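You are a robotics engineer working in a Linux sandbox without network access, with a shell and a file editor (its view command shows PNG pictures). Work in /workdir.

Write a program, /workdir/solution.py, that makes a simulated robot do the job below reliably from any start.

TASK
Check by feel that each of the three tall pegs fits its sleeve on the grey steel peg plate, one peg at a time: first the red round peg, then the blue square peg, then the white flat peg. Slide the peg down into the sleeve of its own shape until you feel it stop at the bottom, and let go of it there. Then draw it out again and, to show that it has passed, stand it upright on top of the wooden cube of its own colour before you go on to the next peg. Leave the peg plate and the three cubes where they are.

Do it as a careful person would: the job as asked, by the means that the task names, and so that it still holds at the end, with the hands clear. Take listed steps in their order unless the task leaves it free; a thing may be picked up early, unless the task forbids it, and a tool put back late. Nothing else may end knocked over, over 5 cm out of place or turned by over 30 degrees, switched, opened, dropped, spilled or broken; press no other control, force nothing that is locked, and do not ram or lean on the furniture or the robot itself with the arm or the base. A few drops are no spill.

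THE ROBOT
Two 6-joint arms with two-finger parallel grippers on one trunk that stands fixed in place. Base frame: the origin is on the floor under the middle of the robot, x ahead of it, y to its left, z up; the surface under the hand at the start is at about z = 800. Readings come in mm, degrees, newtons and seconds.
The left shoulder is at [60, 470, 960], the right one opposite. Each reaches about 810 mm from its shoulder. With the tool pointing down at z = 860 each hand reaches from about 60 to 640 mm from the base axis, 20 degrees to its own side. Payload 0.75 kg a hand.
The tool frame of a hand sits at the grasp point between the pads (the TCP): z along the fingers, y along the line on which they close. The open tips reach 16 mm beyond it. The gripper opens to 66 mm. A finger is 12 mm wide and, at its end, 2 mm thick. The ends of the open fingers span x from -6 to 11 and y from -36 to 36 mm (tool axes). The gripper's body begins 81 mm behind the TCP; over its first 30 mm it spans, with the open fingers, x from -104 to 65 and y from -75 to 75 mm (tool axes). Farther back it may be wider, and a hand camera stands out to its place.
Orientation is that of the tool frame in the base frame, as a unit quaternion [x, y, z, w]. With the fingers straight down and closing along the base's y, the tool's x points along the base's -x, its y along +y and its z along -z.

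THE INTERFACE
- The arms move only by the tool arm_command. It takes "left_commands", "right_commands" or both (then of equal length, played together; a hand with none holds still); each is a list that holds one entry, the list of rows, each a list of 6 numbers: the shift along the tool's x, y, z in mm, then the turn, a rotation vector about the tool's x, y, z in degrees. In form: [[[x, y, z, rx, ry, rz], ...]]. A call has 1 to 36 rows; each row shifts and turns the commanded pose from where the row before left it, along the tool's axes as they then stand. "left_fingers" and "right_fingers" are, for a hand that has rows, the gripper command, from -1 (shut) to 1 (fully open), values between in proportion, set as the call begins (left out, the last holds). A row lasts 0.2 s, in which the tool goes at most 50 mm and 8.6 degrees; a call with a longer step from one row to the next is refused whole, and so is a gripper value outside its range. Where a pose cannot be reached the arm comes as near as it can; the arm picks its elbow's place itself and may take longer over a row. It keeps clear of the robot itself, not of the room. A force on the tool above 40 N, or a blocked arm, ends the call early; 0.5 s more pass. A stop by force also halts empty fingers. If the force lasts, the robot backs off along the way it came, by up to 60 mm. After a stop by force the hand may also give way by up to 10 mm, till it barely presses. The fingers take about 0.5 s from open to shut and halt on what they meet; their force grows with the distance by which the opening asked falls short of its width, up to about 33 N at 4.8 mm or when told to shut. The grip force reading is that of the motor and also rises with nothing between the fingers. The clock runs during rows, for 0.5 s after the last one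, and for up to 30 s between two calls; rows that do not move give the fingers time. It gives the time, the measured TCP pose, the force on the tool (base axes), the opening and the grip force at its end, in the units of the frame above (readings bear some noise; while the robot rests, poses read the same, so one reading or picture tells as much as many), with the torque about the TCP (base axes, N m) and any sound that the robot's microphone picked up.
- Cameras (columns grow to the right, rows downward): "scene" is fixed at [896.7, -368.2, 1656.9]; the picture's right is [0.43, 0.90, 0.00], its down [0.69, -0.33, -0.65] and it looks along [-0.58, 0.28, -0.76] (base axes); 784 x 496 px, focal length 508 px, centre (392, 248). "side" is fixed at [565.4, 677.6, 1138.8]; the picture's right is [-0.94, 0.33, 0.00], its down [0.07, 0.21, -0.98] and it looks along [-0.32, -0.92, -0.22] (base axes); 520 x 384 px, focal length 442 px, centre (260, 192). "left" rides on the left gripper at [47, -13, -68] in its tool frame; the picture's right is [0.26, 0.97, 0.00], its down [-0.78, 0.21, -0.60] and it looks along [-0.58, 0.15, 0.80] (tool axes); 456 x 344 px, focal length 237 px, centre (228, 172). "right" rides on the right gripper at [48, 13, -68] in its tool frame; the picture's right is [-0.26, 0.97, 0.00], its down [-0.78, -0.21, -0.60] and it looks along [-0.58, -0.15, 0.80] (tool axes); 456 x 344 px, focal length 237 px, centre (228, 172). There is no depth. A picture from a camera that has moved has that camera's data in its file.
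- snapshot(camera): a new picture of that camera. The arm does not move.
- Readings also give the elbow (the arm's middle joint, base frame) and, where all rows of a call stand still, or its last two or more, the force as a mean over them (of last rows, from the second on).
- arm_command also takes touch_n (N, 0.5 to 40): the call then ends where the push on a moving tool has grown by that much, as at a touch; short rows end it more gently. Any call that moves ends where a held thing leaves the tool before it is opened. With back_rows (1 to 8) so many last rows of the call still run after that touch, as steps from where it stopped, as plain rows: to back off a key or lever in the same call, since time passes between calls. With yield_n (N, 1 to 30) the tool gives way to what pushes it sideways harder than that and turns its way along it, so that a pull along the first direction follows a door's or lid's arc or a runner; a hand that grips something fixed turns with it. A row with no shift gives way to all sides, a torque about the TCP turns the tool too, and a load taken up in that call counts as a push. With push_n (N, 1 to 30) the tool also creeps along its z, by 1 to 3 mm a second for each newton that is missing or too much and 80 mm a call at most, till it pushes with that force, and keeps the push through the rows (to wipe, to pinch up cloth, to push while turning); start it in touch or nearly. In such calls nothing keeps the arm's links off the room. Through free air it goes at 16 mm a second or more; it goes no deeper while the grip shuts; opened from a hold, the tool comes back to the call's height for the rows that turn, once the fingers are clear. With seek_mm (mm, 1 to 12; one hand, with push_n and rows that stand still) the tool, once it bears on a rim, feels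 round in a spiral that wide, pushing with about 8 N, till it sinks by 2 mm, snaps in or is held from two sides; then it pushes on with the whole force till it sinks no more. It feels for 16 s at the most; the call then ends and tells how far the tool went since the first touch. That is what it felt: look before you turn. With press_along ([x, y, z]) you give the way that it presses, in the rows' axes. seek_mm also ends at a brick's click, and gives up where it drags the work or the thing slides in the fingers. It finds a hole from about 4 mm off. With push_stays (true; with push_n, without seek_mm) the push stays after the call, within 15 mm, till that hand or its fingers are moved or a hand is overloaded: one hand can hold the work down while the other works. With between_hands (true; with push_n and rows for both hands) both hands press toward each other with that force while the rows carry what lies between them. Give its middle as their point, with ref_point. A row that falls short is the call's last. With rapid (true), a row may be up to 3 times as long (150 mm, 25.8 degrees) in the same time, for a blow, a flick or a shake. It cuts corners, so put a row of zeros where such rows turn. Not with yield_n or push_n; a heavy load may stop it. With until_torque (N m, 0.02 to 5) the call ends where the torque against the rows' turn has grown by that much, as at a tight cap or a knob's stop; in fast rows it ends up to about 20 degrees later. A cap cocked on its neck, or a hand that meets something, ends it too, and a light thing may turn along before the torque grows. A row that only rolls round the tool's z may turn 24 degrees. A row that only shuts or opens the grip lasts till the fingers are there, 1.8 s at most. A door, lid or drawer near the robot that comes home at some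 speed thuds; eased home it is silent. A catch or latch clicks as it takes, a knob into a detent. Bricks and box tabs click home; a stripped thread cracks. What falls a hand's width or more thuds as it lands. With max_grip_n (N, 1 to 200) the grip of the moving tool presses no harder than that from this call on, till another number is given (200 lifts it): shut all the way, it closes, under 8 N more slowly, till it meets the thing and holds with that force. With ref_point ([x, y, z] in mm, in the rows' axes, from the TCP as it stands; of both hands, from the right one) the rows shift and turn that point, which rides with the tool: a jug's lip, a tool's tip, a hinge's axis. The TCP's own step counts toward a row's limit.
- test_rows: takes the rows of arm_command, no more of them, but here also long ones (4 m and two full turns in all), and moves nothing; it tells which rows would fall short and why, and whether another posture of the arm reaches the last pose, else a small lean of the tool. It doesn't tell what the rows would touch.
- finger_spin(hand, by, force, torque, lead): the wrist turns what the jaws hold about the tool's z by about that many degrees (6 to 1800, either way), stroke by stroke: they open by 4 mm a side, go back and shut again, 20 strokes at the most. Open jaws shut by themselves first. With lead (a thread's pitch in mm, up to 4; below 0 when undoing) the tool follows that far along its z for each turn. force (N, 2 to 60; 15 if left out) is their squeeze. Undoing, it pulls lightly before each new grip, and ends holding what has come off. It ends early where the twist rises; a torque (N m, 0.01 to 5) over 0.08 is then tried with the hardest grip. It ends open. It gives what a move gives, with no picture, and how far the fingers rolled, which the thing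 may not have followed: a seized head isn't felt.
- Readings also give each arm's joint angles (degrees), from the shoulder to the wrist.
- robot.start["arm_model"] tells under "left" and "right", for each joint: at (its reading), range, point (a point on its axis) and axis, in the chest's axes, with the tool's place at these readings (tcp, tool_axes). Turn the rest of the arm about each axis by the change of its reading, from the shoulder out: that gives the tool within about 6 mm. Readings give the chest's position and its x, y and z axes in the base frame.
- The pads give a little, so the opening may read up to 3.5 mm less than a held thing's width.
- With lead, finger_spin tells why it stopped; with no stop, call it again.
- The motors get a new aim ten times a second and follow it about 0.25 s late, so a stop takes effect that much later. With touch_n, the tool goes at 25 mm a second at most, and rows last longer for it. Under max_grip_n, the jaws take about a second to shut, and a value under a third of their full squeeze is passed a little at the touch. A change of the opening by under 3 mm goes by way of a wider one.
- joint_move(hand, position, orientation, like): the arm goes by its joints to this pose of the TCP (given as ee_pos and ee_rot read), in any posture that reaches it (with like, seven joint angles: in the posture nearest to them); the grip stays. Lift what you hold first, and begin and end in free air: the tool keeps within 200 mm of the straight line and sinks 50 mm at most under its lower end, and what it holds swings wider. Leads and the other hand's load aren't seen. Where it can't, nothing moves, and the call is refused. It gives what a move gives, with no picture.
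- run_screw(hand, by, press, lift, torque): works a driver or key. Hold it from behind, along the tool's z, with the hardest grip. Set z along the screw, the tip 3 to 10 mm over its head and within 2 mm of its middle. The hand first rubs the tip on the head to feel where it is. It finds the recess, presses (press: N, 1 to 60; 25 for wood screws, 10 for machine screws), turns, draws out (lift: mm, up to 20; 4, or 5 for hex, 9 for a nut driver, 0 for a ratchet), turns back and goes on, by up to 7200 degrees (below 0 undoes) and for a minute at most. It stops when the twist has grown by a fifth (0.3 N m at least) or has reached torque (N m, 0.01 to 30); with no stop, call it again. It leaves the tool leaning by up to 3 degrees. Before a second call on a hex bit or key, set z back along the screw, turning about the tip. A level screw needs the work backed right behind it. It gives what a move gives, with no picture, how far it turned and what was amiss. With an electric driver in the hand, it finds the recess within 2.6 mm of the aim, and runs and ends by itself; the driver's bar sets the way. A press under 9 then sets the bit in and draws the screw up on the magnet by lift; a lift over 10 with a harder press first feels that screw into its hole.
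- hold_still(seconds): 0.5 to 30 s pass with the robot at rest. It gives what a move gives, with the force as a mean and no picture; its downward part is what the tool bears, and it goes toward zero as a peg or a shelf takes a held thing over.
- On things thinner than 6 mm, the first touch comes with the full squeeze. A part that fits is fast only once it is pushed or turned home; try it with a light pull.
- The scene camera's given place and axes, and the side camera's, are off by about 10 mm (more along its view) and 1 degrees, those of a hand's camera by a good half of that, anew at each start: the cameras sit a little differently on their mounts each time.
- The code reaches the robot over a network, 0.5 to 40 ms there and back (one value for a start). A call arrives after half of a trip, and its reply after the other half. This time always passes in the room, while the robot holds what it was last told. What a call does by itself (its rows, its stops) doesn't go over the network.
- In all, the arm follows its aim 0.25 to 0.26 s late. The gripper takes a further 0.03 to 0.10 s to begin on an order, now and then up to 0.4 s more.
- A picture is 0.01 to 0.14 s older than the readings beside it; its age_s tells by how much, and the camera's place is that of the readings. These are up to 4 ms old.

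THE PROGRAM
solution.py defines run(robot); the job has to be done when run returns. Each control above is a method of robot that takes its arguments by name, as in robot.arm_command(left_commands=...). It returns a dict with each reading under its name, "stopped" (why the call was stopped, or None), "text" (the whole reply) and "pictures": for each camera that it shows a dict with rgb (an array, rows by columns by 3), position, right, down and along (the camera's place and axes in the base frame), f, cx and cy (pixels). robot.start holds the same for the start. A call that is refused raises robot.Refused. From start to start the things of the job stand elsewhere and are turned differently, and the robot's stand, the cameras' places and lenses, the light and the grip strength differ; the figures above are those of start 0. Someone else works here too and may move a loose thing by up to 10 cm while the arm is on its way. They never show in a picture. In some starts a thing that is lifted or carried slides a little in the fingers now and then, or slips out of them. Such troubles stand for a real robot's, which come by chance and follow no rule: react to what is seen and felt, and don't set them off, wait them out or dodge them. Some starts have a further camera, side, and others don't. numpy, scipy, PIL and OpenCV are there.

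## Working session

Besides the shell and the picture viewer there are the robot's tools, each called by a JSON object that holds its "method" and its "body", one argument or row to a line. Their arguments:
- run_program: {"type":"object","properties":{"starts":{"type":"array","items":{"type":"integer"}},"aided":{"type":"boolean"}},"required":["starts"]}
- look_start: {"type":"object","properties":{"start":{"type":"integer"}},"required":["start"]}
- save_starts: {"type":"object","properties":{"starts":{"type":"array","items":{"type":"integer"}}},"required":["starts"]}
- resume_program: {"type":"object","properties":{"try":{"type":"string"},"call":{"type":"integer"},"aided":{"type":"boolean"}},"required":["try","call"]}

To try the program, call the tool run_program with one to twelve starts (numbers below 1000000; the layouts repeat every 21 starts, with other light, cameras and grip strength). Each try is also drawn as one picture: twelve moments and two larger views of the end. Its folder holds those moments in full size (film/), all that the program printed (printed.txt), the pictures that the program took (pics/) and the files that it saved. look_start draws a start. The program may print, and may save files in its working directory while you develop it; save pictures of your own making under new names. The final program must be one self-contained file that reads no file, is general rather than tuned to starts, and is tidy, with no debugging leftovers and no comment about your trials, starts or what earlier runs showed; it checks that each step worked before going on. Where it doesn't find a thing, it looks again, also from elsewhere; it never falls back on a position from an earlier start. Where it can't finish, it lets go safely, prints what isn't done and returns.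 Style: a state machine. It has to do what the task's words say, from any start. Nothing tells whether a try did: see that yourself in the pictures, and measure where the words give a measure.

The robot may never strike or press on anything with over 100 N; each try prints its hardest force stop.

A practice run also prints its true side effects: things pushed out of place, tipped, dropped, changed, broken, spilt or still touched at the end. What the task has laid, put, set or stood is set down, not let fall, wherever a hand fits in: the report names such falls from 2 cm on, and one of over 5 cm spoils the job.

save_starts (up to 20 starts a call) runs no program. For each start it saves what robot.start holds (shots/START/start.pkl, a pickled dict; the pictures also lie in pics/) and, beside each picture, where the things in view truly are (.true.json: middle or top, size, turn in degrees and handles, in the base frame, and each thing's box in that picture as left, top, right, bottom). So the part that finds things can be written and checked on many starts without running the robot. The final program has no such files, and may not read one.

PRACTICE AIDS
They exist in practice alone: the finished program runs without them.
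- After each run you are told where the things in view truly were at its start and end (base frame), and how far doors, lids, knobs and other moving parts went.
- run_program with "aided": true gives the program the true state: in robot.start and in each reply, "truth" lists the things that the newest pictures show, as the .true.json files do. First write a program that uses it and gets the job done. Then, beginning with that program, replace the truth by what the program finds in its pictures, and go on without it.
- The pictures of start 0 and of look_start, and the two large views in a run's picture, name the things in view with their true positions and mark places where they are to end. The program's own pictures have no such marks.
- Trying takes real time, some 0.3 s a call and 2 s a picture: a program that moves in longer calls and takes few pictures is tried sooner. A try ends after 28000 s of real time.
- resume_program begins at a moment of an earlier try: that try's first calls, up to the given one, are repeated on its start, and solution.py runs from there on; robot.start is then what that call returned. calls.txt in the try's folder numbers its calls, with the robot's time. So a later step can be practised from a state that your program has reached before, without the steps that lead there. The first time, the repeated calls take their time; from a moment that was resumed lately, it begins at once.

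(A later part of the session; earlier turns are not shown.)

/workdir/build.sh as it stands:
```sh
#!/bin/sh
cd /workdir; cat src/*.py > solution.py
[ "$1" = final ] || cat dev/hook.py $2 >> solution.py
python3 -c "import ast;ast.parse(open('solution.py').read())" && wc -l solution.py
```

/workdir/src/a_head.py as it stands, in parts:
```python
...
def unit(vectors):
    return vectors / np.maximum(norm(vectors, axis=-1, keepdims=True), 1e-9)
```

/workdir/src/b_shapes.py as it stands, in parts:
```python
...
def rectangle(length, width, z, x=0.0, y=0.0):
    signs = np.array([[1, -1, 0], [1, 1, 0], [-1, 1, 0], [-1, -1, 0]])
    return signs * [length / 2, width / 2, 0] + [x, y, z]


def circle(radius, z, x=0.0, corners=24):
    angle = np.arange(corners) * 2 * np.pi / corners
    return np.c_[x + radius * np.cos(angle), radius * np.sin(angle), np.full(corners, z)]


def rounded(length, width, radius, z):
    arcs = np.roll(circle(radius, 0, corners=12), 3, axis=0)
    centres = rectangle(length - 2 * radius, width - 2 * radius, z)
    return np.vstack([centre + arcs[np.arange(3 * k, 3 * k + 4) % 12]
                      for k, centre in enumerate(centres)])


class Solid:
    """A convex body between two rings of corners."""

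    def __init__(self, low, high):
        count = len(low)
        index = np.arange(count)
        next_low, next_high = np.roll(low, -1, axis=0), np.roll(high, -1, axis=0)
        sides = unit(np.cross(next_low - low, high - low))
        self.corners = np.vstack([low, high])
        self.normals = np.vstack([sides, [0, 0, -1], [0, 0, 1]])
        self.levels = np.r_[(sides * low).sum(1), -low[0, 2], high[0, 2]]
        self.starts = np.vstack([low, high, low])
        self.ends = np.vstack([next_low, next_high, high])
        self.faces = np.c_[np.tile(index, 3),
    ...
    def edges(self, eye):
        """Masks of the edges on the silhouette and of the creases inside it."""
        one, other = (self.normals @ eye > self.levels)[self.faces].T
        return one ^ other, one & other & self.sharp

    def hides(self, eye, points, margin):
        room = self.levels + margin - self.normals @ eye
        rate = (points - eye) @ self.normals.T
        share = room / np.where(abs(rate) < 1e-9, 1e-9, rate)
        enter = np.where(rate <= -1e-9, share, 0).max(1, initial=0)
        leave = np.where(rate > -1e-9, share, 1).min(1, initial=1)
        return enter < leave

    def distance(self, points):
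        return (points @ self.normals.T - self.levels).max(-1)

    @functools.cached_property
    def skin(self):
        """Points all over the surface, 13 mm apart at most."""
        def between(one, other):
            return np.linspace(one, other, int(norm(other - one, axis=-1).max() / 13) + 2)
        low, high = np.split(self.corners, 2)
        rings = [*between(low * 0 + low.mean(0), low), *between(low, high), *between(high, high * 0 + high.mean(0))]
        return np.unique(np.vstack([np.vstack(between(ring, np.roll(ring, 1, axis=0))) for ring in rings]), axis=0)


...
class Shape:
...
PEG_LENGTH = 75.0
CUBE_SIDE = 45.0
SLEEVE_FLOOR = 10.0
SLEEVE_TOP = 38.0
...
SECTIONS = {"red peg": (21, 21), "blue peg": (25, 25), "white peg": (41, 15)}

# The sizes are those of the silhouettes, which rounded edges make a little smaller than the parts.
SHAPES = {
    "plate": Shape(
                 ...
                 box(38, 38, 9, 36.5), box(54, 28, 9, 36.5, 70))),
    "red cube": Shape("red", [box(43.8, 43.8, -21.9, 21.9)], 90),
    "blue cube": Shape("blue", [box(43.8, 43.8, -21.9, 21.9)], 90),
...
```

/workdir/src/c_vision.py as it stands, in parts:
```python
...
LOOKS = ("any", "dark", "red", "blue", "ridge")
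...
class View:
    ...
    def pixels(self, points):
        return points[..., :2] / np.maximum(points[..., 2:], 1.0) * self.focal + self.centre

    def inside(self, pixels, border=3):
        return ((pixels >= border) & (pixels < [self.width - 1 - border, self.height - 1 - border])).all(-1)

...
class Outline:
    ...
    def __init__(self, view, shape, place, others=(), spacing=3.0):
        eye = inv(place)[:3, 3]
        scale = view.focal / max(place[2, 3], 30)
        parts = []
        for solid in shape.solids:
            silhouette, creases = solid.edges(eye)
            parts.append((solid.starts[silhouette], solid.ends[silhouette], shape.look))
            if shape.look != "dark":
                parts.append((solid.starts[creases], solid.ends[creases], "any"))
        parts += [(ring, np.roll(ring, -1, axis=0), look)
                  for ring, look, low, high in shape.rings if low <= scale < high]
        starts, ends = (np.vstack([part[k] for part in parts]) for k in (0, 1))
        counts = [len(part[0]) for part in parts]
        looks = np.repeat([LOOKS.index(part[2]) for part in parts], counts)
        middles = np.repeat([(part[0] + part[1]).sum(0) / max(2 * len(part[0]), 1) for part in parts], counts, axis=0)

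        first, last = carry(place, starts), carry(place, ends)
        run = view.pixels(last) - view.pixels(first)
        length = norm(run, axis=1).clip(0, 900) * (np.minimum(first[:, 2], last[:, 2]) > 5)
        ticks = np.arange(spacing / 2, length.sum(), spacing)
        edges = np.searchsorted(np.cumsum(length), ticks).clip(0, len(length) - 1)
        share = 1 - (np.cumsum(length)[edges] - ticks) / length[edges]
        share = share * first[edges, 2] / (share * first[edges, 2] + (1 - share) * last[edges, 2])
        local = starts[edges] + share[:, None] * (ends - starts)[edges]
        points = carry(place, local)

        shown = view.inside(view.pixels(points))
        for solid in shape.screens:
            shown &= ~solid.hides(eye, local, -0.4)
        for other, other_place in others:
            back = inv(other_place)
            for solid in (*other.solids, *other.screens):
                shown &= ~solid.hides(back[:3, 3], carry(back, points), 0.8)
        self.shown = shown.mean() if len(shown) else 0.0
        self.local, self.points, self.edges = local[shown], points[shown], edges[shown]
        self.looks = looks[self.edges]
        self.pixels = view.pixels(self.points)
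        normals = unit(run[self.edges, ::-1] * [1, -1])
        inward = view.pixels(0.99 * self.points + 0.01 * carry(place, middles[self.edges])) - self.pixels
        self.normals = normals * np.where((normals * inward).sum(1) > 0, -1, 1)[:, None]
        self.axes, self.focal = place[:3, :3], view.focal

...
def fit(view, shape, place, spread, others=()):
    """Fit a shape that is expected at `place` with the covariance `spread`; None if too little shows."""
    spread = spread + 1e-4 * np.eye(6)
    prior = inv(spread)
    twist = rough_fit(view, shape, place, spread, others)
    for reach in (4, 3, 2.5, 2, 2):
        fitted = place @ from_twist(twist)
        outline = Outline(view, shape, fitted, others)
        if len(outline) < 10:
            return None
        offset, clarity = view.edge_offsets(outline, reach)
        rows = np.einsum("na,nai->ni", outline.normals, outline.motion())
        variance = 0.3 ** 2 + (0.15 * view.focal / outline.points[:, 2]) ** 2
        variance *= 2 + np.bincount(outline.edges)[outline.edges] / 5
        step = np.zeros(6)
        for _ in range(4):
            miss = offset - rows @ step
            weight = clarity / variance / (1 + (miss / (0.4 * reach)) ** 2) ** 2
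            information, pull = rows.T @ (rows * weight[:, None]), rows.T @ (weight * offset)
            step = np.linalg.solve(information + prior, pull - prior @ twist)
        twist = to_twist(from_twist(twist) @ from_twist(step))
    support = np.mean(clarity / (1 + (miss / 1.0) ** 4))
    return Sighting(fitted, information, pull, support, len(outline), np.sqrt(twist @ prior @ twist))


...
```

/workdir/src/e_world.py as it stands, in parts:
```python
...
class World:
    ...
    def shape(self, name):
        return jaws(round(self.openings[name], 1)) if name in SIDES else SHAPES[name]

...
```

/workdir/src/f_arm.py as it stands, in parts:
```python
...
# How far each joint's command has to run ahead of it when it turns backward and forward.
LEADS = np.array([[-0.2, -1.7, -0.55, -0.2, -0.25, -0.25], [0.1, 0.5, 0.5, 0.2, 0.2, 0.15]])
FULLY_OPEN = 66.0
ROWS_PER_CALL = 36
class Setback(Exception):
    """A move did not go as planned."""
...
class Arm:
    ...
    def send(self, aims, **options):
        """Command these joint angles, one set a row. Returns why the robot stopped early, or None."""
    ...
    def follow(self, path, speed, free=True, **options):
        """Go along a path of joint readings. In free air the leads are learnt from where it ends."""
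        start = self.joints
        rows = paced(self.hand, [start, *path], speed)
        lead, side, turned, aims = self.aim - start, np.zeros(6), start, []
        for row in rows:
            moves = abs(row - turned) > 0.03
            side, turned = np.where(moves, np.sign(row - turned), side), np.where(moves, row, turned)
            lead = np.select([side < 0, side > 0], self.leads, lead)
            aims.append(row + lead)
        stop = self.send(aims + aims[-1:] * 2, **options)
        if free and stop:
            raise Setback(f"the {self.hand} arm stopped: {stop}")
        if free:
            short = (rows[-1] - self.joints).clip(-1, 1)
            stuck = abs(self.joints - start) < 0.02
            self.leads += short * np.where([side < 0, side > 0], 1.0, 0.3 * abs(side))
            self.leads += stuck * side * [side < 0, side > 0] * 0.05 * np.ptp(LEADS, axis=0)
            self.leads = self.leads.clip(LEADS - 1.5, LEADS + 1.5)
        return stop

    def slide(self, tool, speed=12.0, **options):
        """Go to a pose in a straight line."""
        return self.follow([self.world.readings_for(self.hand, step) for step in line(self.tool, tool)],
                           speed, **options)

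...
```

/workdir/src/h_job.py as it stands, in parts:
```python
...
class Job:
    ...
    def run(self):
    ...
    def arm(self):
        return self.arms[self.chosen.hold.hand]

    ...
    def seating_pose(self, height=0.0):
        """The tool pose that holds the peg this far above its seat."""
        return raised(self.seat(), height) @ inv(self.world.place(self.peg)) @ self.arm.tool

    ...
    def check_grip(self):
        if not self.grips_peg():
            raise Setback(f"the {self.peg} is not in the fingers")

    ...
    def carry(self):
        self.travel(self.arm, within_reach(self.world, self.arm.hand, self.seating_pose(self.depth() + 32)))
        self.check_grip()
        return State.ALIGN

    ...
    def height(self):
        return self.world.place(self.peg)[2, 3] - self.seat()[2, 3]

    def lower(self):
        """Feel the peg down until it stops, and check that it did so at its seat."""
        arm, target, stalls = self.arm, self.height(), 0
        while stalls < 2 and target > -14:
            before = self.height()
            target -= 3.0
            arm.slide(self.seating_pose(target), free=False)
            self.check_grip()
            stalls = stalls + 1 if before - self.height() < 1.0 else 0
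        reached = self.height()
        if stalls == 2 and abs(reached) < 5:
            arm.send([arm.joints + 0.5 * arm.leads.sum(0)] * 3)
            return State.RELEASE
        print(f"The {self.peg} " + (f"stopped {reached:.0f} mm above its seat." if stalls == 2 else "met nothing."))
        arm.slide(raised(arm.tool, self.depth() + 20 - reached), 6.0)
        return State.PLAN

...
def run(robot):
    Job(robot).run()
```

View /tmp/m.png

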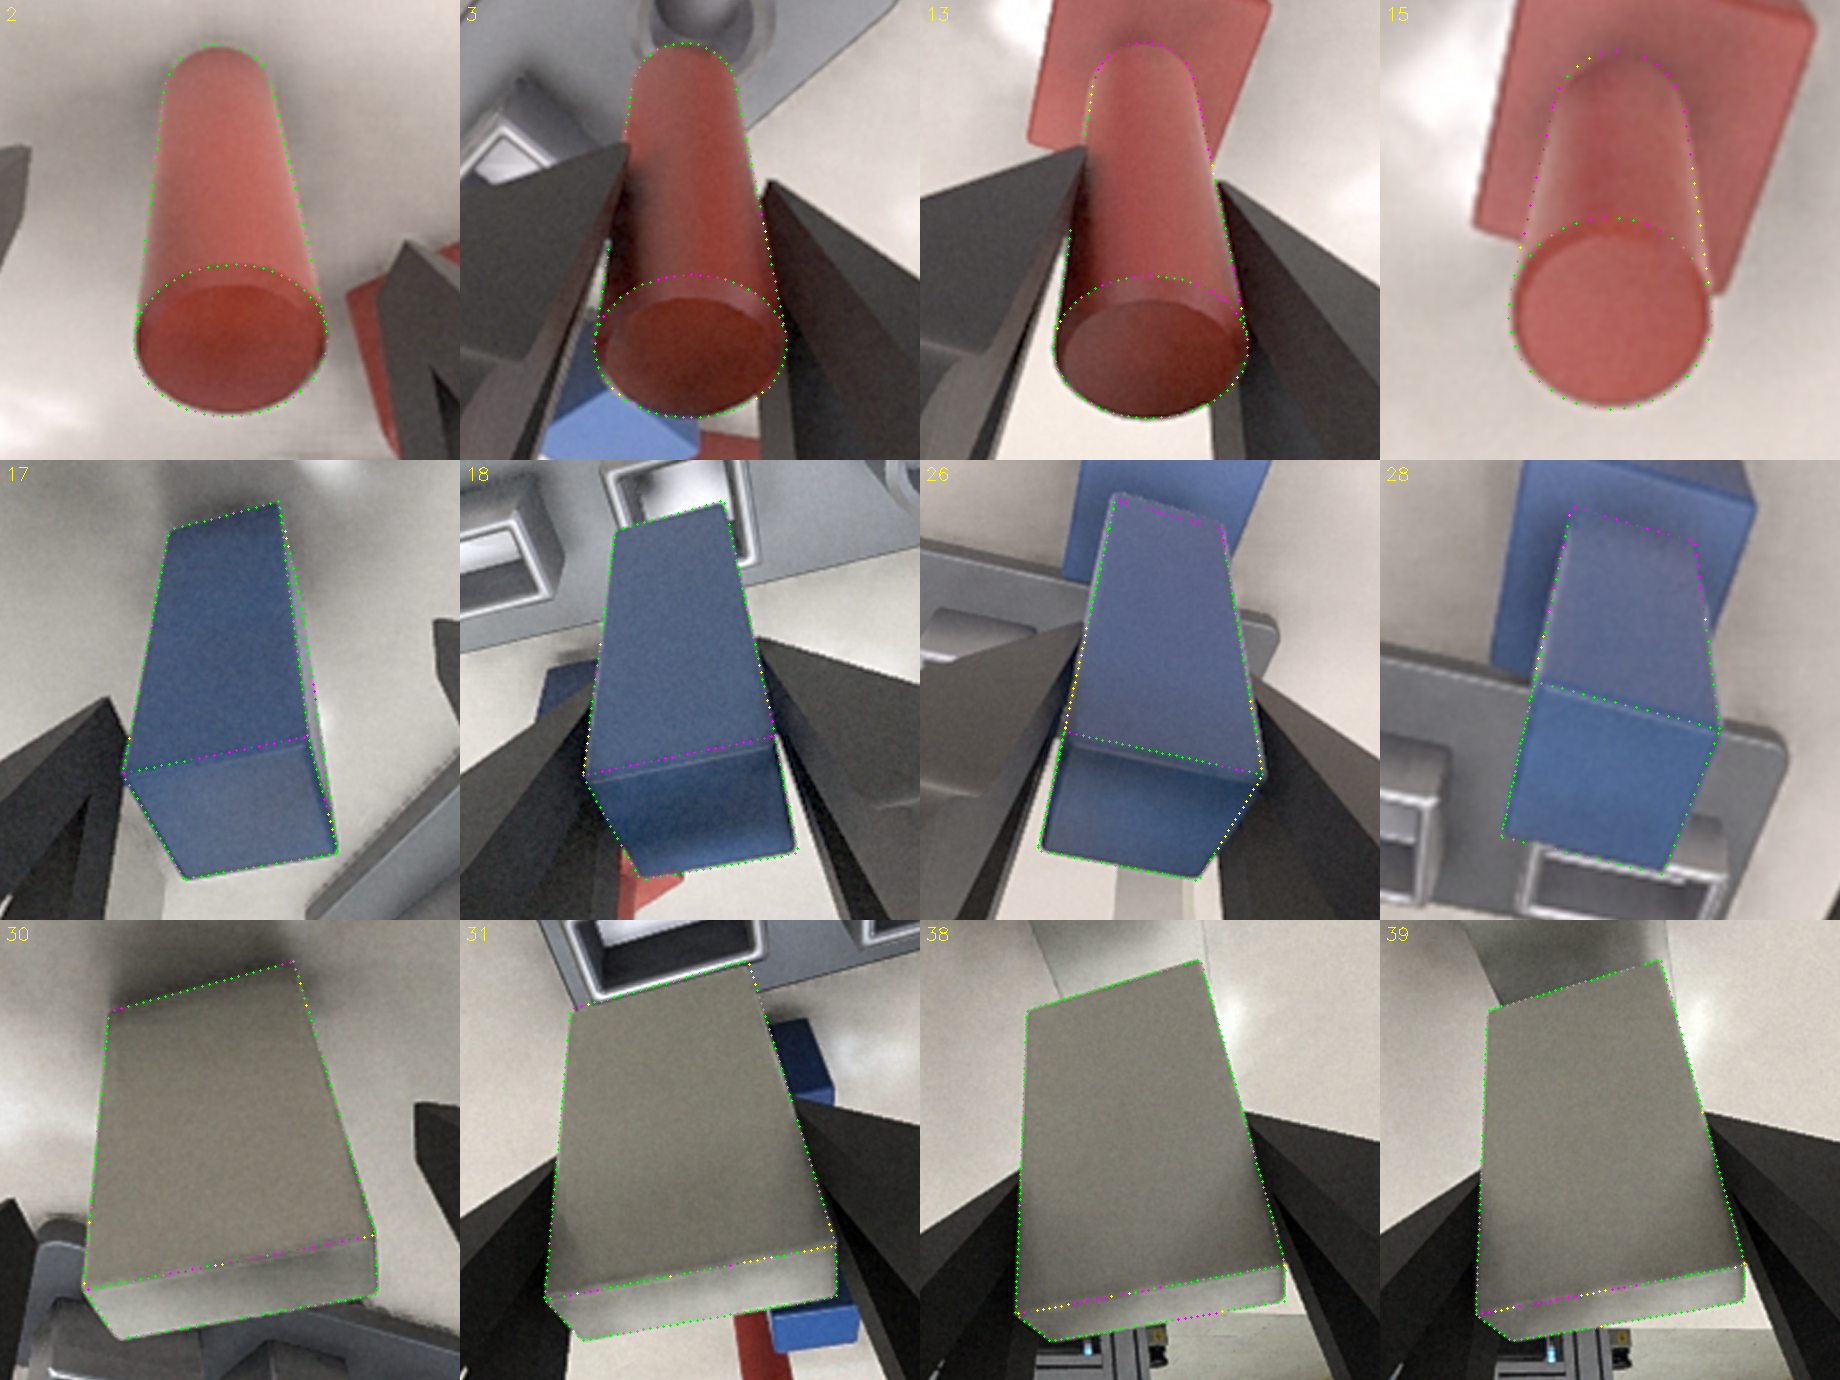

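```bash
cd /workdir && cat > dev/ed.py <<'E'
def sub(f,a,b):
    f='/workdir/src/'+f; s=open(f).read(); assert s.count(a)==1,(f,a,s.count(a)); open(f,'w').write(s.replace(a,b))
def between(f,a,b,new):
    f='/workdir/src/'+f; s=open(f).read(); i=s.index(a); j=s.index(b,i); open(f,'w').write(s[:i]+new+s[j:])
E
PYTHONPATH=dev python3 - <<'E'
from ed import *
f='b_shapes.py'
sub(f,'SLEEVE_FLOOR = 10.0','SLEEVE_FLOOR = 13.0')
sub(f,'''    """A convex body between two rings of corners."""

    def __init__(self, low, high):
        count = len(low)
''','''    """A convex core between two rings of corners, padded all round so that its edges are rounded."""

    def __init__(self, low, high, padding=0.0):
        self.padding = padding
        count = len(low)
''')
sub(f,'room = self.levels + margin -','room = self.levels + self.padding + margin -')
sub(f,'- self.levels).max(-1)\n','- self.levels).max(-1) - self.padding\n')
sub(f,'''@functools.cache
def jaws''','''def block(length, width, height, radius):
    return Solid(*(rectangle(length - 2 * radius, width - 2 * radius, side * (height / 2 - radius))
                   for side in (-1, 1)), radius)


@functools.cache
def jaws''')
sub(f,'# The sizes are those of the silhouettes, which rounded edges make a little smaller than the parts.\n','')
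between(f,'    "red cube": Shape','}\n','''    "red cube": Shape("red", [block(*3 * [CUBE_SIDE], 1.8)], 90),
    "blue cube": Shape("blue", [block(*3 * [CUBE_SIDE], 1.8)], 90),
    "red peg": Shape("red", [Solid(circle(8.3, -35.3), circle(8.3, 35.3), 2.2)], 0),
    "blue peg": Shape("blue", [block(*SECTIONS["blue peg"], PEG_LENGTH, 1.4)], 90),
    "white cube": Shape("any", [block(*3 * [CUBE_SIDE], 1.8)], 90),
    "white peg": Shape("any", [block(*SECTIONS["white peg"], PEG_LENGTH, 1.2)], 180),
''')
f='c_vision.py'
sub(f,'''            if shape.look != "dark":
                parts.append((solid.starts[creases], solid.ends[creases], "any"))
''','''            if shape.look != "dark" and solid.padding * scale < 3:
                bulge = solid.padding * unit(solid.normals[solid.faces[creases]].sum(1))
                parts.append((solid.starts[creases] + bulge, solid.ends[creases] + bulge, "any"))
''')
sub(f,'''        shown = view.inside(view.pixels(points))
''','''        normals = unit(run[edges, ::-1] * [1, -1])
        inward = view.pixels(0.99 * points + 0.01 * carry(place, middles[edges])) - view.pixels(points)
        normals *= np.where((normals * inward).sum(1) > 0, -1, 1)[:, None]
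        outward = unit(np.c_[normals * points[:, 2:], -(normals * points[:, :2]).sum(1)])
        points += outward * shape.solids[0].padding * (edges < counts[0])[:, None]
        looks = looks[edges]

        shown = view.inside(view.pixels(points))
''')
between(f,'''        self.shown = shown.mean()''','''        self.axes, self.focal''','''                if other.look == shape.look != "dark":
                    looks[solid.hides(back[:3, 3], carry(back, 9 * points), 0.8)] = LOOKS.index("any")
        self.shown = shown.mean() if len(shown) else 0.0
        self.local, self.points, self.normals = local[shown], points[shown], normals[shown]
        self.edges, self.looks = edges[shown], looks[shown]
        self.pixels = view.pixels(self.points)
''')
sub(f,'''    support = np.mean(clarity / (1 + (miss / 1.0) ** 4))
''','''    hits = clarity / (1 + (miss / np.maximum(1.0, 0.5 * view.focal / outline.points[:, 2])) ** 4)
    faint = (outline.looks == LOOKS.index("any")) & (shape.look != "any")
    support = np.average(hits, weights=np.where(faint, 0.3 + 0.7 * hits, 1))
''')
f='f_arm.py'
sub(f,'''LEADS = np.array([[-0.2, -1.7, -0.55, -0.2, -0.25, -0.25], [0.1, 0.5, 0.5, 0.2, 0.2, 0.15]])
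''','''LEADS = np.array([[-0.15, -1.7, -0.4, -0.15, -0.2, -0.2], [0.1, 0.5, 0.4, 0.15, 0.2, 0.15]])
LEAD_GAINS = np.array([1.5, 2.5, 0.6, 0.5, 0.5, 0.5])   # how fast a lead swings over, per degree of travel
''')
between(f,'        lead, side, turned, aims','        return stop\n','''        lead, aims = self.aim - start, []
        ahead = rows[np.minimum(np.arange(len(rows)) + 2, len(rows) - 1)]
        for row, change in zip(rows, np.diff([start, *ahead], axis=0)):
            lead = (lead + LEAD_GAINS * change).clip(*self.leads)
            aims.append(row + lead)
        stop = self.send(aims + aims[-1:] * 2, **options)
        if free and stop:
            raise Setback(f"the {self.hand} arm stopped: {stop}")
        if free:
            driven = abs(self.leads - lead) < 0.05
            self.leads += (rows[-1] - self.joints).clip(-0.7, 0.7) * (0.1 * driven + 0.15 * driven.any(0))
            self.leads = self.leads.clip(LEADS - 0.9, LEADS + 0.9)
            self.leads.sort(axis=0)
''')
f='h_job.py'
between(f,'        arm, target, stalls =','        reached = self.height()','''        arm, target, stalls = self.arm, self.height(), 0
        while stalls < 2 and target > -12:
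            before = self.height()
            step = 2.5 if stalls or target < 6 else 5.0
            target -= step
            arm.slide(self.seating_pose(target), free=False)
            self.check_grip()
            stalls = stalls + 1 if before - self.height() < 0.35 * step and self.height() > target + 1.5 else 0
''')
E
./build.sh dev; cat > dev/sum.sh <<'E'
#!/bin/sh
for r in "$@"; do echo "#### $r"; grep -h "PRINT\|!!\|MISSED\|  plan \|^end" $r/trace.txt | grep -v "PRINT The .* \(went down\|stands on\)" | cut -c1-150; done
E
chmod +x dev/sum.sh
```

```text
1457 solution.py
```

{"method": "run_program", "body": {
  "starts": [0,1,2,3,4,5,6,7],
  "aided": true
}}

```text
start 0: the program ran to its end; ended at 445 s after 254 calls; force stops 0; side effects: none; picture: runs/006_start0/film.png
truly, at the start (base frame, mm): red round peg middle [247.0, 30.0, 837.0], turned -25.0 degrees; round sleeve top [312.0, -150.0, 813.0], turned 0.0 degrees; red wooden block middle [612.0, 39.0, 822.0], turned 73.0 degrees; blue square peg middle [319.0, -439.0, 837.0], turned 165.0 degrees; square sleeve top [382.0, -150.0, 813.0], turned 0.0 degrees; blue wooden block middle [616.0, -36.0, 822.0], turned 170.0 degrees; white flat peg middle [455.0, -293.0, 837.0], turned 169.0 degrees; flat sleeve top [452.0, -150.0, 813.0], turned 0.0 degrees; white wooden block middle [652.0, -165.0, 822.0], turned -10.0 degrees; peg plate middle [382.0, -150.0, 819.0], turned 0.0 degrees
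truly, at the end (base frame, mm): red round peg middle [313.0, -150.0, 851.0], turned -69.0 degrees; round sleeve top [312.0, -150.0, 813.0], turned 0.0 degrees; red wooden block middle [612.0, 39.0, 822.0], turned 73.0 degrees; blue square peg middle [319.0, -439.0, 837.0], turned 165.0 degrees; square sleeve top [382.0, -150.0, 813.0], turned 0.0 degrees; blue wooden block middle [616.0, -36.0, 822.0], turned 170.0 degrees; white flat peg middle [455.0, -293.0, 837.0], turned 169.0 degrees; flat sleeve top [452.0, -150.0, 813.0], turned 0.0 degrees; white wooden block middle [652.0, -165.0, 822.0], turned -10.0 degrees; peg plate middle [382.0, -150.0, 819.0], turned 0.0 degrees
The red peg stopped 25 mm above its seat.
The red peg is nowhere to be seen.
Not done: the red peg was not tried in its sleeve.
Not done: the red peg is not on the red cube.
Not done: the blue peg was not tried in its sleeve.
Not done: the blue peg is not on the blue cube.
Not done: the white peg was not tried in its sleeve.
Not done: the white peg is not on the white cube.

start 1: the program ran to its end; ended at 312 s after 207 calls; force stops 0; side effects: none; picture: runs/006_start1/film.png
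truly, at the start (base frame, mm): red round peg middle [266.0, 243.0, 837.0], turned -16.0 degrees; round sleeve top [260.0, 21.0, 813.0], turned 0.0 degrees; red wooden block middle [498.0, 296.0, 822.0], turned -26.0 degrees; blue square peg middle [272.0, -246.0, 837.0], turned -82.0 degrees; square sleeve top [330.0, 21.0, 813.0], turned 0.0 degrees; blue wooden block middle [581.0, 46.0, 822.0], turned -78.0 degrees; white flat peg middle [443.0, -151.0, 837.0], turned 107.0 degrees; flat sleeve top [400.0, 21.0, 813.0], turned 0.0 degrees; white wooden block middle [513.0, -17.0, 822.0], turned 83.0 degrees; peg plate middle [330.0, 21.0, 819.0], turned 0.0 degrees
truly, at the end (base frame, mm): red round peg middle [499.0, 295.0, 882.0], turned 118.0 degrees; round sleeve top [260.0, 21.0, 813.0], turned 0.0 degrees; red wooden block middle [498.0, 296.0, 822.0], turned -26.0 degrees; blue square peg middle [584.0, 46.0, 882.0], turned -107.0 degrees; square sleeve top [330.0, 21.0, 813.0], turned 0.0 degrees; blue wooden block middle [581.0, 46.0, 822.0], turned -78.0 degrees; white flat peg middle [515.0, -14.0, 882.0], turned 113.0 degrees; flat sleeve top [400.0, 21.0, 813.0], turned 0.0 degrees; white wooden block middle [513.0, -17.0, 822.0], turned 83.0 degrees; upper clamp knob middle [289.0, -695.0, 1109.0], turned to 0.0 degrees (shut 0.0, open 180.0); peg plate middle [330.0, 21.0, 819.0], turned 0.0 degrees
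truly, parts that move: upper clamp knob turns from 0 (shut) to 180 (open) degrees: 0 at the start, 0 to 0 on the way, 0 at the end
The red peg went down to the bottom of its sleeve.
The red peg stands on the red cube.
The blue peg went down to the bottom of its sleeve.
The blue peg stands on the blue cube.
The white peg went down to the bottom of its sleeve.
The white peg stands on the white cube.

start 2: the program ran to its end; ended at 959 s after 416 calls; force stops 0; side effects: none; picture: runs/006_start2/film.png
truly, at the start (base frame, mm): red round peg middle [230.0, 107.0, 837.0], turned 98.0 degrees; round sleeve top [260.0, -36.0, 813.0], turned 0.0 degrees; red wooden block middle [383.0, 136.0, 822.0], turned 119.0 degrees; blue square peg middle [401.0, -120.0, 837.0], turned -136.0 degrees; square sleeve top [330.0, -36.0, 813.0], turned 0.0 degrees; blue wooden block middle [591.0, -9.0, 822.0], turned -76.0 degrees; white flat peg middle [486.0, -97.0, 837.0], turned 82.0 degrees; flat sleeve top [400.0, -36.0, 813.0], turned 0.0 degrees; white wooden block middle [600.0, -98.0, 822.0], turned -1.0 degrees; peg plate middle [330.0, -36.0, 819.0], turned 0.0 degrees
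truly, at the end (base frame, mm): red round peg middle [385.0, 135.0, 882.0], turned 104.0 degrees; round sleeve top [260.0, -36.0, 813.0], turned 0.0 degrees; red wooden block middle [383.0, 136.0, 822.0], turned 119.0 degrees; blue square peg middle [360.0, -134.0, 837.0], turned 91.0 degrees; square sleeve top [330.0, -36.0, 813.0], turned 0.0 degrees; blue wooden block middle [591.0, -9.0, 822.0], turned -76.0 degrees; white flat peg middle [486.0, -97.0, 837.0], turned 82.0 degrees; flat sleeve top [400.0, -36.0, 813.0], turned 0.0 degrees; white wooden block middle [600.0, -98.0, 822.0], turned -1.0 degrees; upper clamp knob middle [289.0, -645.0, 1109.0], turned to 0.0 degrees (shut 0.0, open 180.0); peg plate middle [330.0, -36.0, 819.0], turned 0.0 degrees
truly, parts that move: upper clamp knob turns from 0 (shut) to 180 (open) degrees: 0 at the start, 0 to 0 on the way, 0 at the end
The red peg stopped 25 mm above its seat.
The red peg stopped 26 mm above its seat.
The red peg stopped 26 mm above its seat.
The red peg stopped 25 mm above its seat.
The red peg stopped 25 mm above its seat.
The red peg stopped 26 mm above its seat.
The red peg stopped 26 mm above its seat.
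The red peg stopped 26 mm above its seat.
The red peg stopped 26 mm above its seat.
The red peg went down to the bottom of its sleeve.
The red peg stands on the red cube.
The blue peg went down to the bottom of its sleeve.
Not done: the blue peg is not on the blue cube.
Not done: the white peg was not tried in its sleeve.
Not done: the white peg is not on the white cube.

start 3: the program ran to its end; ended at 316 s after 203 calls; force stops 0; side effects: none; picture: runs/006_start3/film.png
truly, at the start (base frame, mm): red round peg middle [297.0, 278.0, 837.0], turned -136.0 degrees; round sleeve top [310.0, 143.0, 813.0], turned 0.0 degrees; red wooden block middle [434.0, 274.0, 822.0], turned -159.0 degrees; blue square peg middle [412.0, 40.0, 837.0], turned 66.0 degrees; square sleeve top [380.0, 143.0, 813.0], turned 0.0 degrees; blue wooden block middle [554.0, 26.0, 822.0], turned -96.0 degrees; white flat peg middle [597.0, -53.0, 837.0], turned 109.0 degrees; flat sleeve top [450.0, 143.0, 813.0], turned 0.0 degrees; white wooden block middle [590.0, 96.0, 822.0], turned 65.0 degrees; peg plate middle [380.0, 143.0, 819.0], turned 0.0 degrees
truly, at the end (base frame, mm): red round peg middle [311.0, 143.0, 851.0], turned -124.0 degrees; round sleeve top [310.0, 143.0, 813.0], turned 0.0 degrees; red wooden block middle [434.0, 274.0, 822.0], turned -159.0 degrees; blue square peg middle [412.0, 40.0, 837.0], turned 66.0 degrees; square sleeve top [380.0, 143.0, 813.0], turned 0.0 degrees; blue wooden block middle [554.0, 26.0, 822.0], turned -96.0 degrees; white flat peg middle [597.0, -53.0, 837.0], turned 109.0 degrees; flat sleeve top [450.0, 143.0, 813.0], turned 0.0 degrees; white wooden block middle [590.0, 96.0, 822.0],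 turned 65.0 degrees; upper clamp knob middle [339.0, -645.0, 1109.0], turned to 0.0 degrees (shut 0.0, open 180.0); peg plate middle [380.0, 143.0, 819.0], turned 0.0 degrees
truly, parts that move: upper clamp knob turns from 0 (shut) to 180 (open) degrees: 0 at the start, 0 to 0 on the way, 0 at the end
The red peg went down to the bottom of its sleeve.
Not done: the red peg is not on the red cube.
Not done: the blue peg was not tried in its sleeve.
Not done: the blue peg is not on the blue cube.
Not done: the white peg was not tried in its sleeve.
Not done: the white peg is not on the white cube.

start 4: the program ran to its end; ended at 355 s after 248 calls; force stops 0; side effects: none; picture: runs/006_start4/film.png
truly, at the start (base frame, mm): red round peg middle [334.0, 325.0, 837.0], turned 167.0 degrees; round sleeve top [260.0, 147.0, 813.0], turned 0.0 degrees; red wooden block middle [524.0, 292.0, 822.0], turned -34.0 degrees; blue square peg middle [288.0, -46.0, 837.0], turned 49.0 degrees; square sleeve top [330.0, 147.0, 813.0], turned 0.0 degrees; blue wooden block middle [537.0, 201.0, 822.0], turned 27.0 degrees; white flat peg middle [462.0, 47.0, 837.0], turned -158.0 degrees; flat sleeve top [400.0, 147.0, 813.0], turned 0.0 degrees; white wooden block middle [544.0, 3.0, 822.0], turned 178.0 degrees; peg plate middle [330.0, 147.0, 819.0], turned 0.0 degrees
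truly, at the end (base frame, mm): red round peg middle [526.0, 291.0, 882.0], turned -146.0 degrees; round sleeve top [260.0, 147.0, 813.0], turned 0.0 degrees; red wooden block middle [525.0, 292.0, 822.0], turned -34.0 degrees; blue square peg middle [539.0, 200.0, 882.0], turned 42.0 degrees; square sleeve top [330.0, 147.0, 813.0], turned 0.0 degrees; blue wooden block middle [537.0, 201.0, 822.0], turned 27.0 degrees; white flat peg middle [545.0, 1.0, 882.0], turned -137.0 degrees; flat sleeve top [400.0, 147.0, 813.0], turned 0.0 degrees; white wooden block middle [544.0, 3.0, 822.0], turned 178.0 degrees; peg plate middle [330.0, 147.0, 819.0], turned 0.0 degrees; upper clamp knob middle [289.0, -695.0, 1109.0], turned to 0.0 degrees (shut 0.0, open 180.0)
truly, parts that move: upper clamp knob turns from 0 (shut) to 180 (open) degrees: 0 at the start, 0 to 0 on the way, 0 at the end
The red peg went down to the bottom of its sleeve.
The red peg stands on the red cube.
The blue peg went down to the bottom of its sleeve.
The blue peg stands on the blue cube.
The white peg went down to the bottom of its sleeve.
The white peg stands on the white cube.

start 5: the program ran to its end; ended at 409 s after 248 calls; force stops 0; side effects: none; picture: runs/006_start5/film.png
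truly, at the start (base frame, mm): red round peg middle [220.0, 206.0, 837.0], turned -173.0 degrees; round sleeve top [260.0, 66.0, 813.0], turned 0.0 degrees; red wooden block middle [633.0, 201.0, 822.0], turned 39.0 degrees; blue square peg middle [322.0, -143.0, 837.0], turned -139.0 degrees; square sleeve top [330.0, 66.0, 813.0], turned 0.0 degrees; blue wooden block middle [410.0, 207.0, 822.0], turned 58.0 degrees; white flat peg middle [428.0, -175.0, 837.0], turned -80.0 degrees; flat sleeve top [400.0, 66.0, 813.0], turned 0.0 degrees; white wooden block middle [578.0, -136.0, 822.0], turned -98.0 degrees; peg plate middle [330.0, 66.0, 819.0], turned 0.0 degrees
truly, at the end (base frame, mm): red round peg middle [261.0, 65.0, 851.0], turned -102.0 degrees; round sleeve top [260.0, 66.0, 813.0], turned 0.0 degrees; red wooden block middle [633.0, 201.0, 822.0], turned 39.0 degrees; blue square peg middle [322.0, -143.0, 837.0], turned -139.0 degrees; square sleeve top [330.0, 66.0, 813.0], turned 0.0 degrees; blue wooden block middle [410.0, 207.0, 822.0], turned 58.0 degrees; white flat peg middle [428.0, -175.0, 837.0], turned -80.0 degrees; flat sleeve top [400.0, 66.0, 813.0], turned 0.0 degrees; white wooden block middle [578.0, -136.0, 822.0], turned -98.0 degrees; upper clamp knob middle [289.0, -645.0, 1109.0], turned to 0.0 degrees (shut 0.0, open 180.0); peg plate middle [330.0, 66.0, 819.0], turned 0.0 degrees
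truly, parts that move: upper clamp knob turns from 0 (shut) to 180 (open) degrees: 0 at the start, 0 to 0 on the way, 0 at the end
The red peg is nowhere to be seen.
Not done: the red peg was not tried in its sleeve.
Not done: the red peg is not on the red cube.
Not done: the blue peg was not tried in its sleeve.
Not done: the blue peg is not on the blue cube.
Not done: the white peg was not tried in its sleeve.
Not done: the white peg is not on the white cube.

start 6: the program ran to its end; ended at 474 s after 304 calls; force stops 1, the hardest at 43 N; side effects: none; picture: runs/006_start6/film.png
truly, at the start (base frame, mm): red round peg middle [214.0, 164.0, 837.0], turned -127.0 degrees; round sleeve top [300.0, -50.0, 813.0], turned 0.0 degrees; red wooden block middle [567.0, 183.0, 822.0], turned -40.0 degrees; blue square peg middle [402.0, -174.0, 837.0], turned 171.0 degrees; square sleeve top [370.0, -50.0, 813.0], turned 0.0 degrees; blue wooden block middle [542.0, -15.0, 822.0], turned 102.0 degrees; white flat peg middle [444.0, -290.0, 837.0], turned 94.0 degrees; flat sleeve top [440.0, -50.0, 813.0], turned 0.0 degrees; white wooden block middle [614.0, -165.0, 822.0], turned 154.0 degrees; peg plate middle [370.0, -50.0, 819.0], turned 0.0 degrees
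truly, at the end (base frame, mm): red round peg middle [570.0, 180.0, 882.0], turned -152.0 degrees; round sleeve top [300.0, -50.0, 813.0], turned 0.0 degrees; red wooden block middle [567.0, 183.0, 822.0], turned -40.0 degrees; blue square peg middle [544.0, -13.0, 882.0], turned -138.0 degrees; square sleeve top [370.0, -50.0, 813.0], turned 0.0 degrees; blue wooden block middle [542.0, -15.0, 822.0], turned 101.0 degrees; white flat peg middle [614.0, -164.0, 882.0], turned -147.0 degrees; flat sleeve top [440.0, -50.0, 813.0], turned 0.0 degrees; white wooden block middle [614.0, -165.0, 822.0], turned 154.0 degrees; peg plate middle [370.0, -50.0, 819.0], turned 0.0 degrees; upper clamp knob middle [289.0, -795.0, 1109.0], turned to 0.0 degrees (shut 0.0, open 180.0)
truly, parts that move: upper clamp knob turns from 0 (shut) to 180 (open) degrees: 0 at the start, 0 to 0 on the way, 0 at the end
approach: the left arm stopped: stopped in row 16 (left hand): the force on the tool passed its limit at 43 N (the readings are from after the stop); the commanded pose is now the measured one
The red peg stopped 25 mm above its seat.
The red peg stopped 25 mm above its seat.
The red peg went down to the bottom of its sleeve.
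The red peg stands on the red cube.
The blue peg went down to the bottom of its sleeve.
The blue peg stands on the blue cube.
The white peg went down to the bottom of its sleeve.
The white peg stands on the white cube.
The red peg stands on the red cube.

start 7: the program ran to its end; ended at 349 s after 251 calls; force stops 0; side effects: none; picture: runs/006_start7/film.png
truly, at the start (base frame, mm): red round peg middle [344.0, 96.0, 837.0], turned -15.0 degrees; round sleeve top [310.0, -38.0, 813.0], turned 0.0 degrees; red wooden block middle [660.0, 105.0, 822.0], turned 178.0 degrees; blue square peg middle [379.0, -174.0, 837.0], turned 3.0 degrees; square sleeve top [380.0, -38.0, 813.0], turned 0.0 degrees; blue wooden block middle [626.0, -78.0, 822.0], turned -124.0 degrees; white flat peg middle [440.0, -221.0, 837.0], turned 116.0 degrees; flat sleeve top [450.0, -38.0, 813.0], turned 0.0 degrees; white wooden block middle [589.0, -219.0, 822.0], turned 125.0 degrees; peg plate middle [380.0, -38.0, 819.0], turned 0.0 degrees
truly, at the end (base frame, mm): red round peg middle [663.0, 104.0, 882.0], turned 3.0 degrees; round sleeve top [311.0, -40.0, 813.0], turned 1.0 degrees; red wooden block middle [660.0, 105.0, 822.0], turned 178.0 degrees; blue square peg middle [628.0, -76.0, 882.0], turned 116.0 degrees; square sleeve top [381.0, -39.0, 813.0], turned 1.0 degrees; blue wooden block middle [626.0, -78.0, 822.0], turned -124.0 degrees; white flat peg middle [591.0, -216.0, 882.0], turned 110.0 degrees; flat sleeve top [451.0, -39.0, 813.0], turned 1.0 degrees; white wooden block middle [589.0, -219.0, 822.0], turned 125.0 degrees; upper clamp knob middle [339.0, -695.0, 1109.0], turned to 0.0 degrees (shut 0.0, open 180.0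); peg plate middle [381.0, -39.0, 819.0], turned 1.0 degrees
truly, parts that move: upper clamp knob turns from 0 (shut) to 180 (open) degrees: 0 at the start, 0 to 0 on the way, 0 at the end
The red peg stopped 26 mm above its seat.
The red peg went down to the bottom of its sleeve.
The red peg stands on the red cube.
The blue peg stopped 25 mm above its seat.
The blue peg went down to the bottom of its sleeve.
The blue peg stands on the blue cube.
The white peg went down to the bottom of its sleeve.
The white peg stands on the white cube.
```

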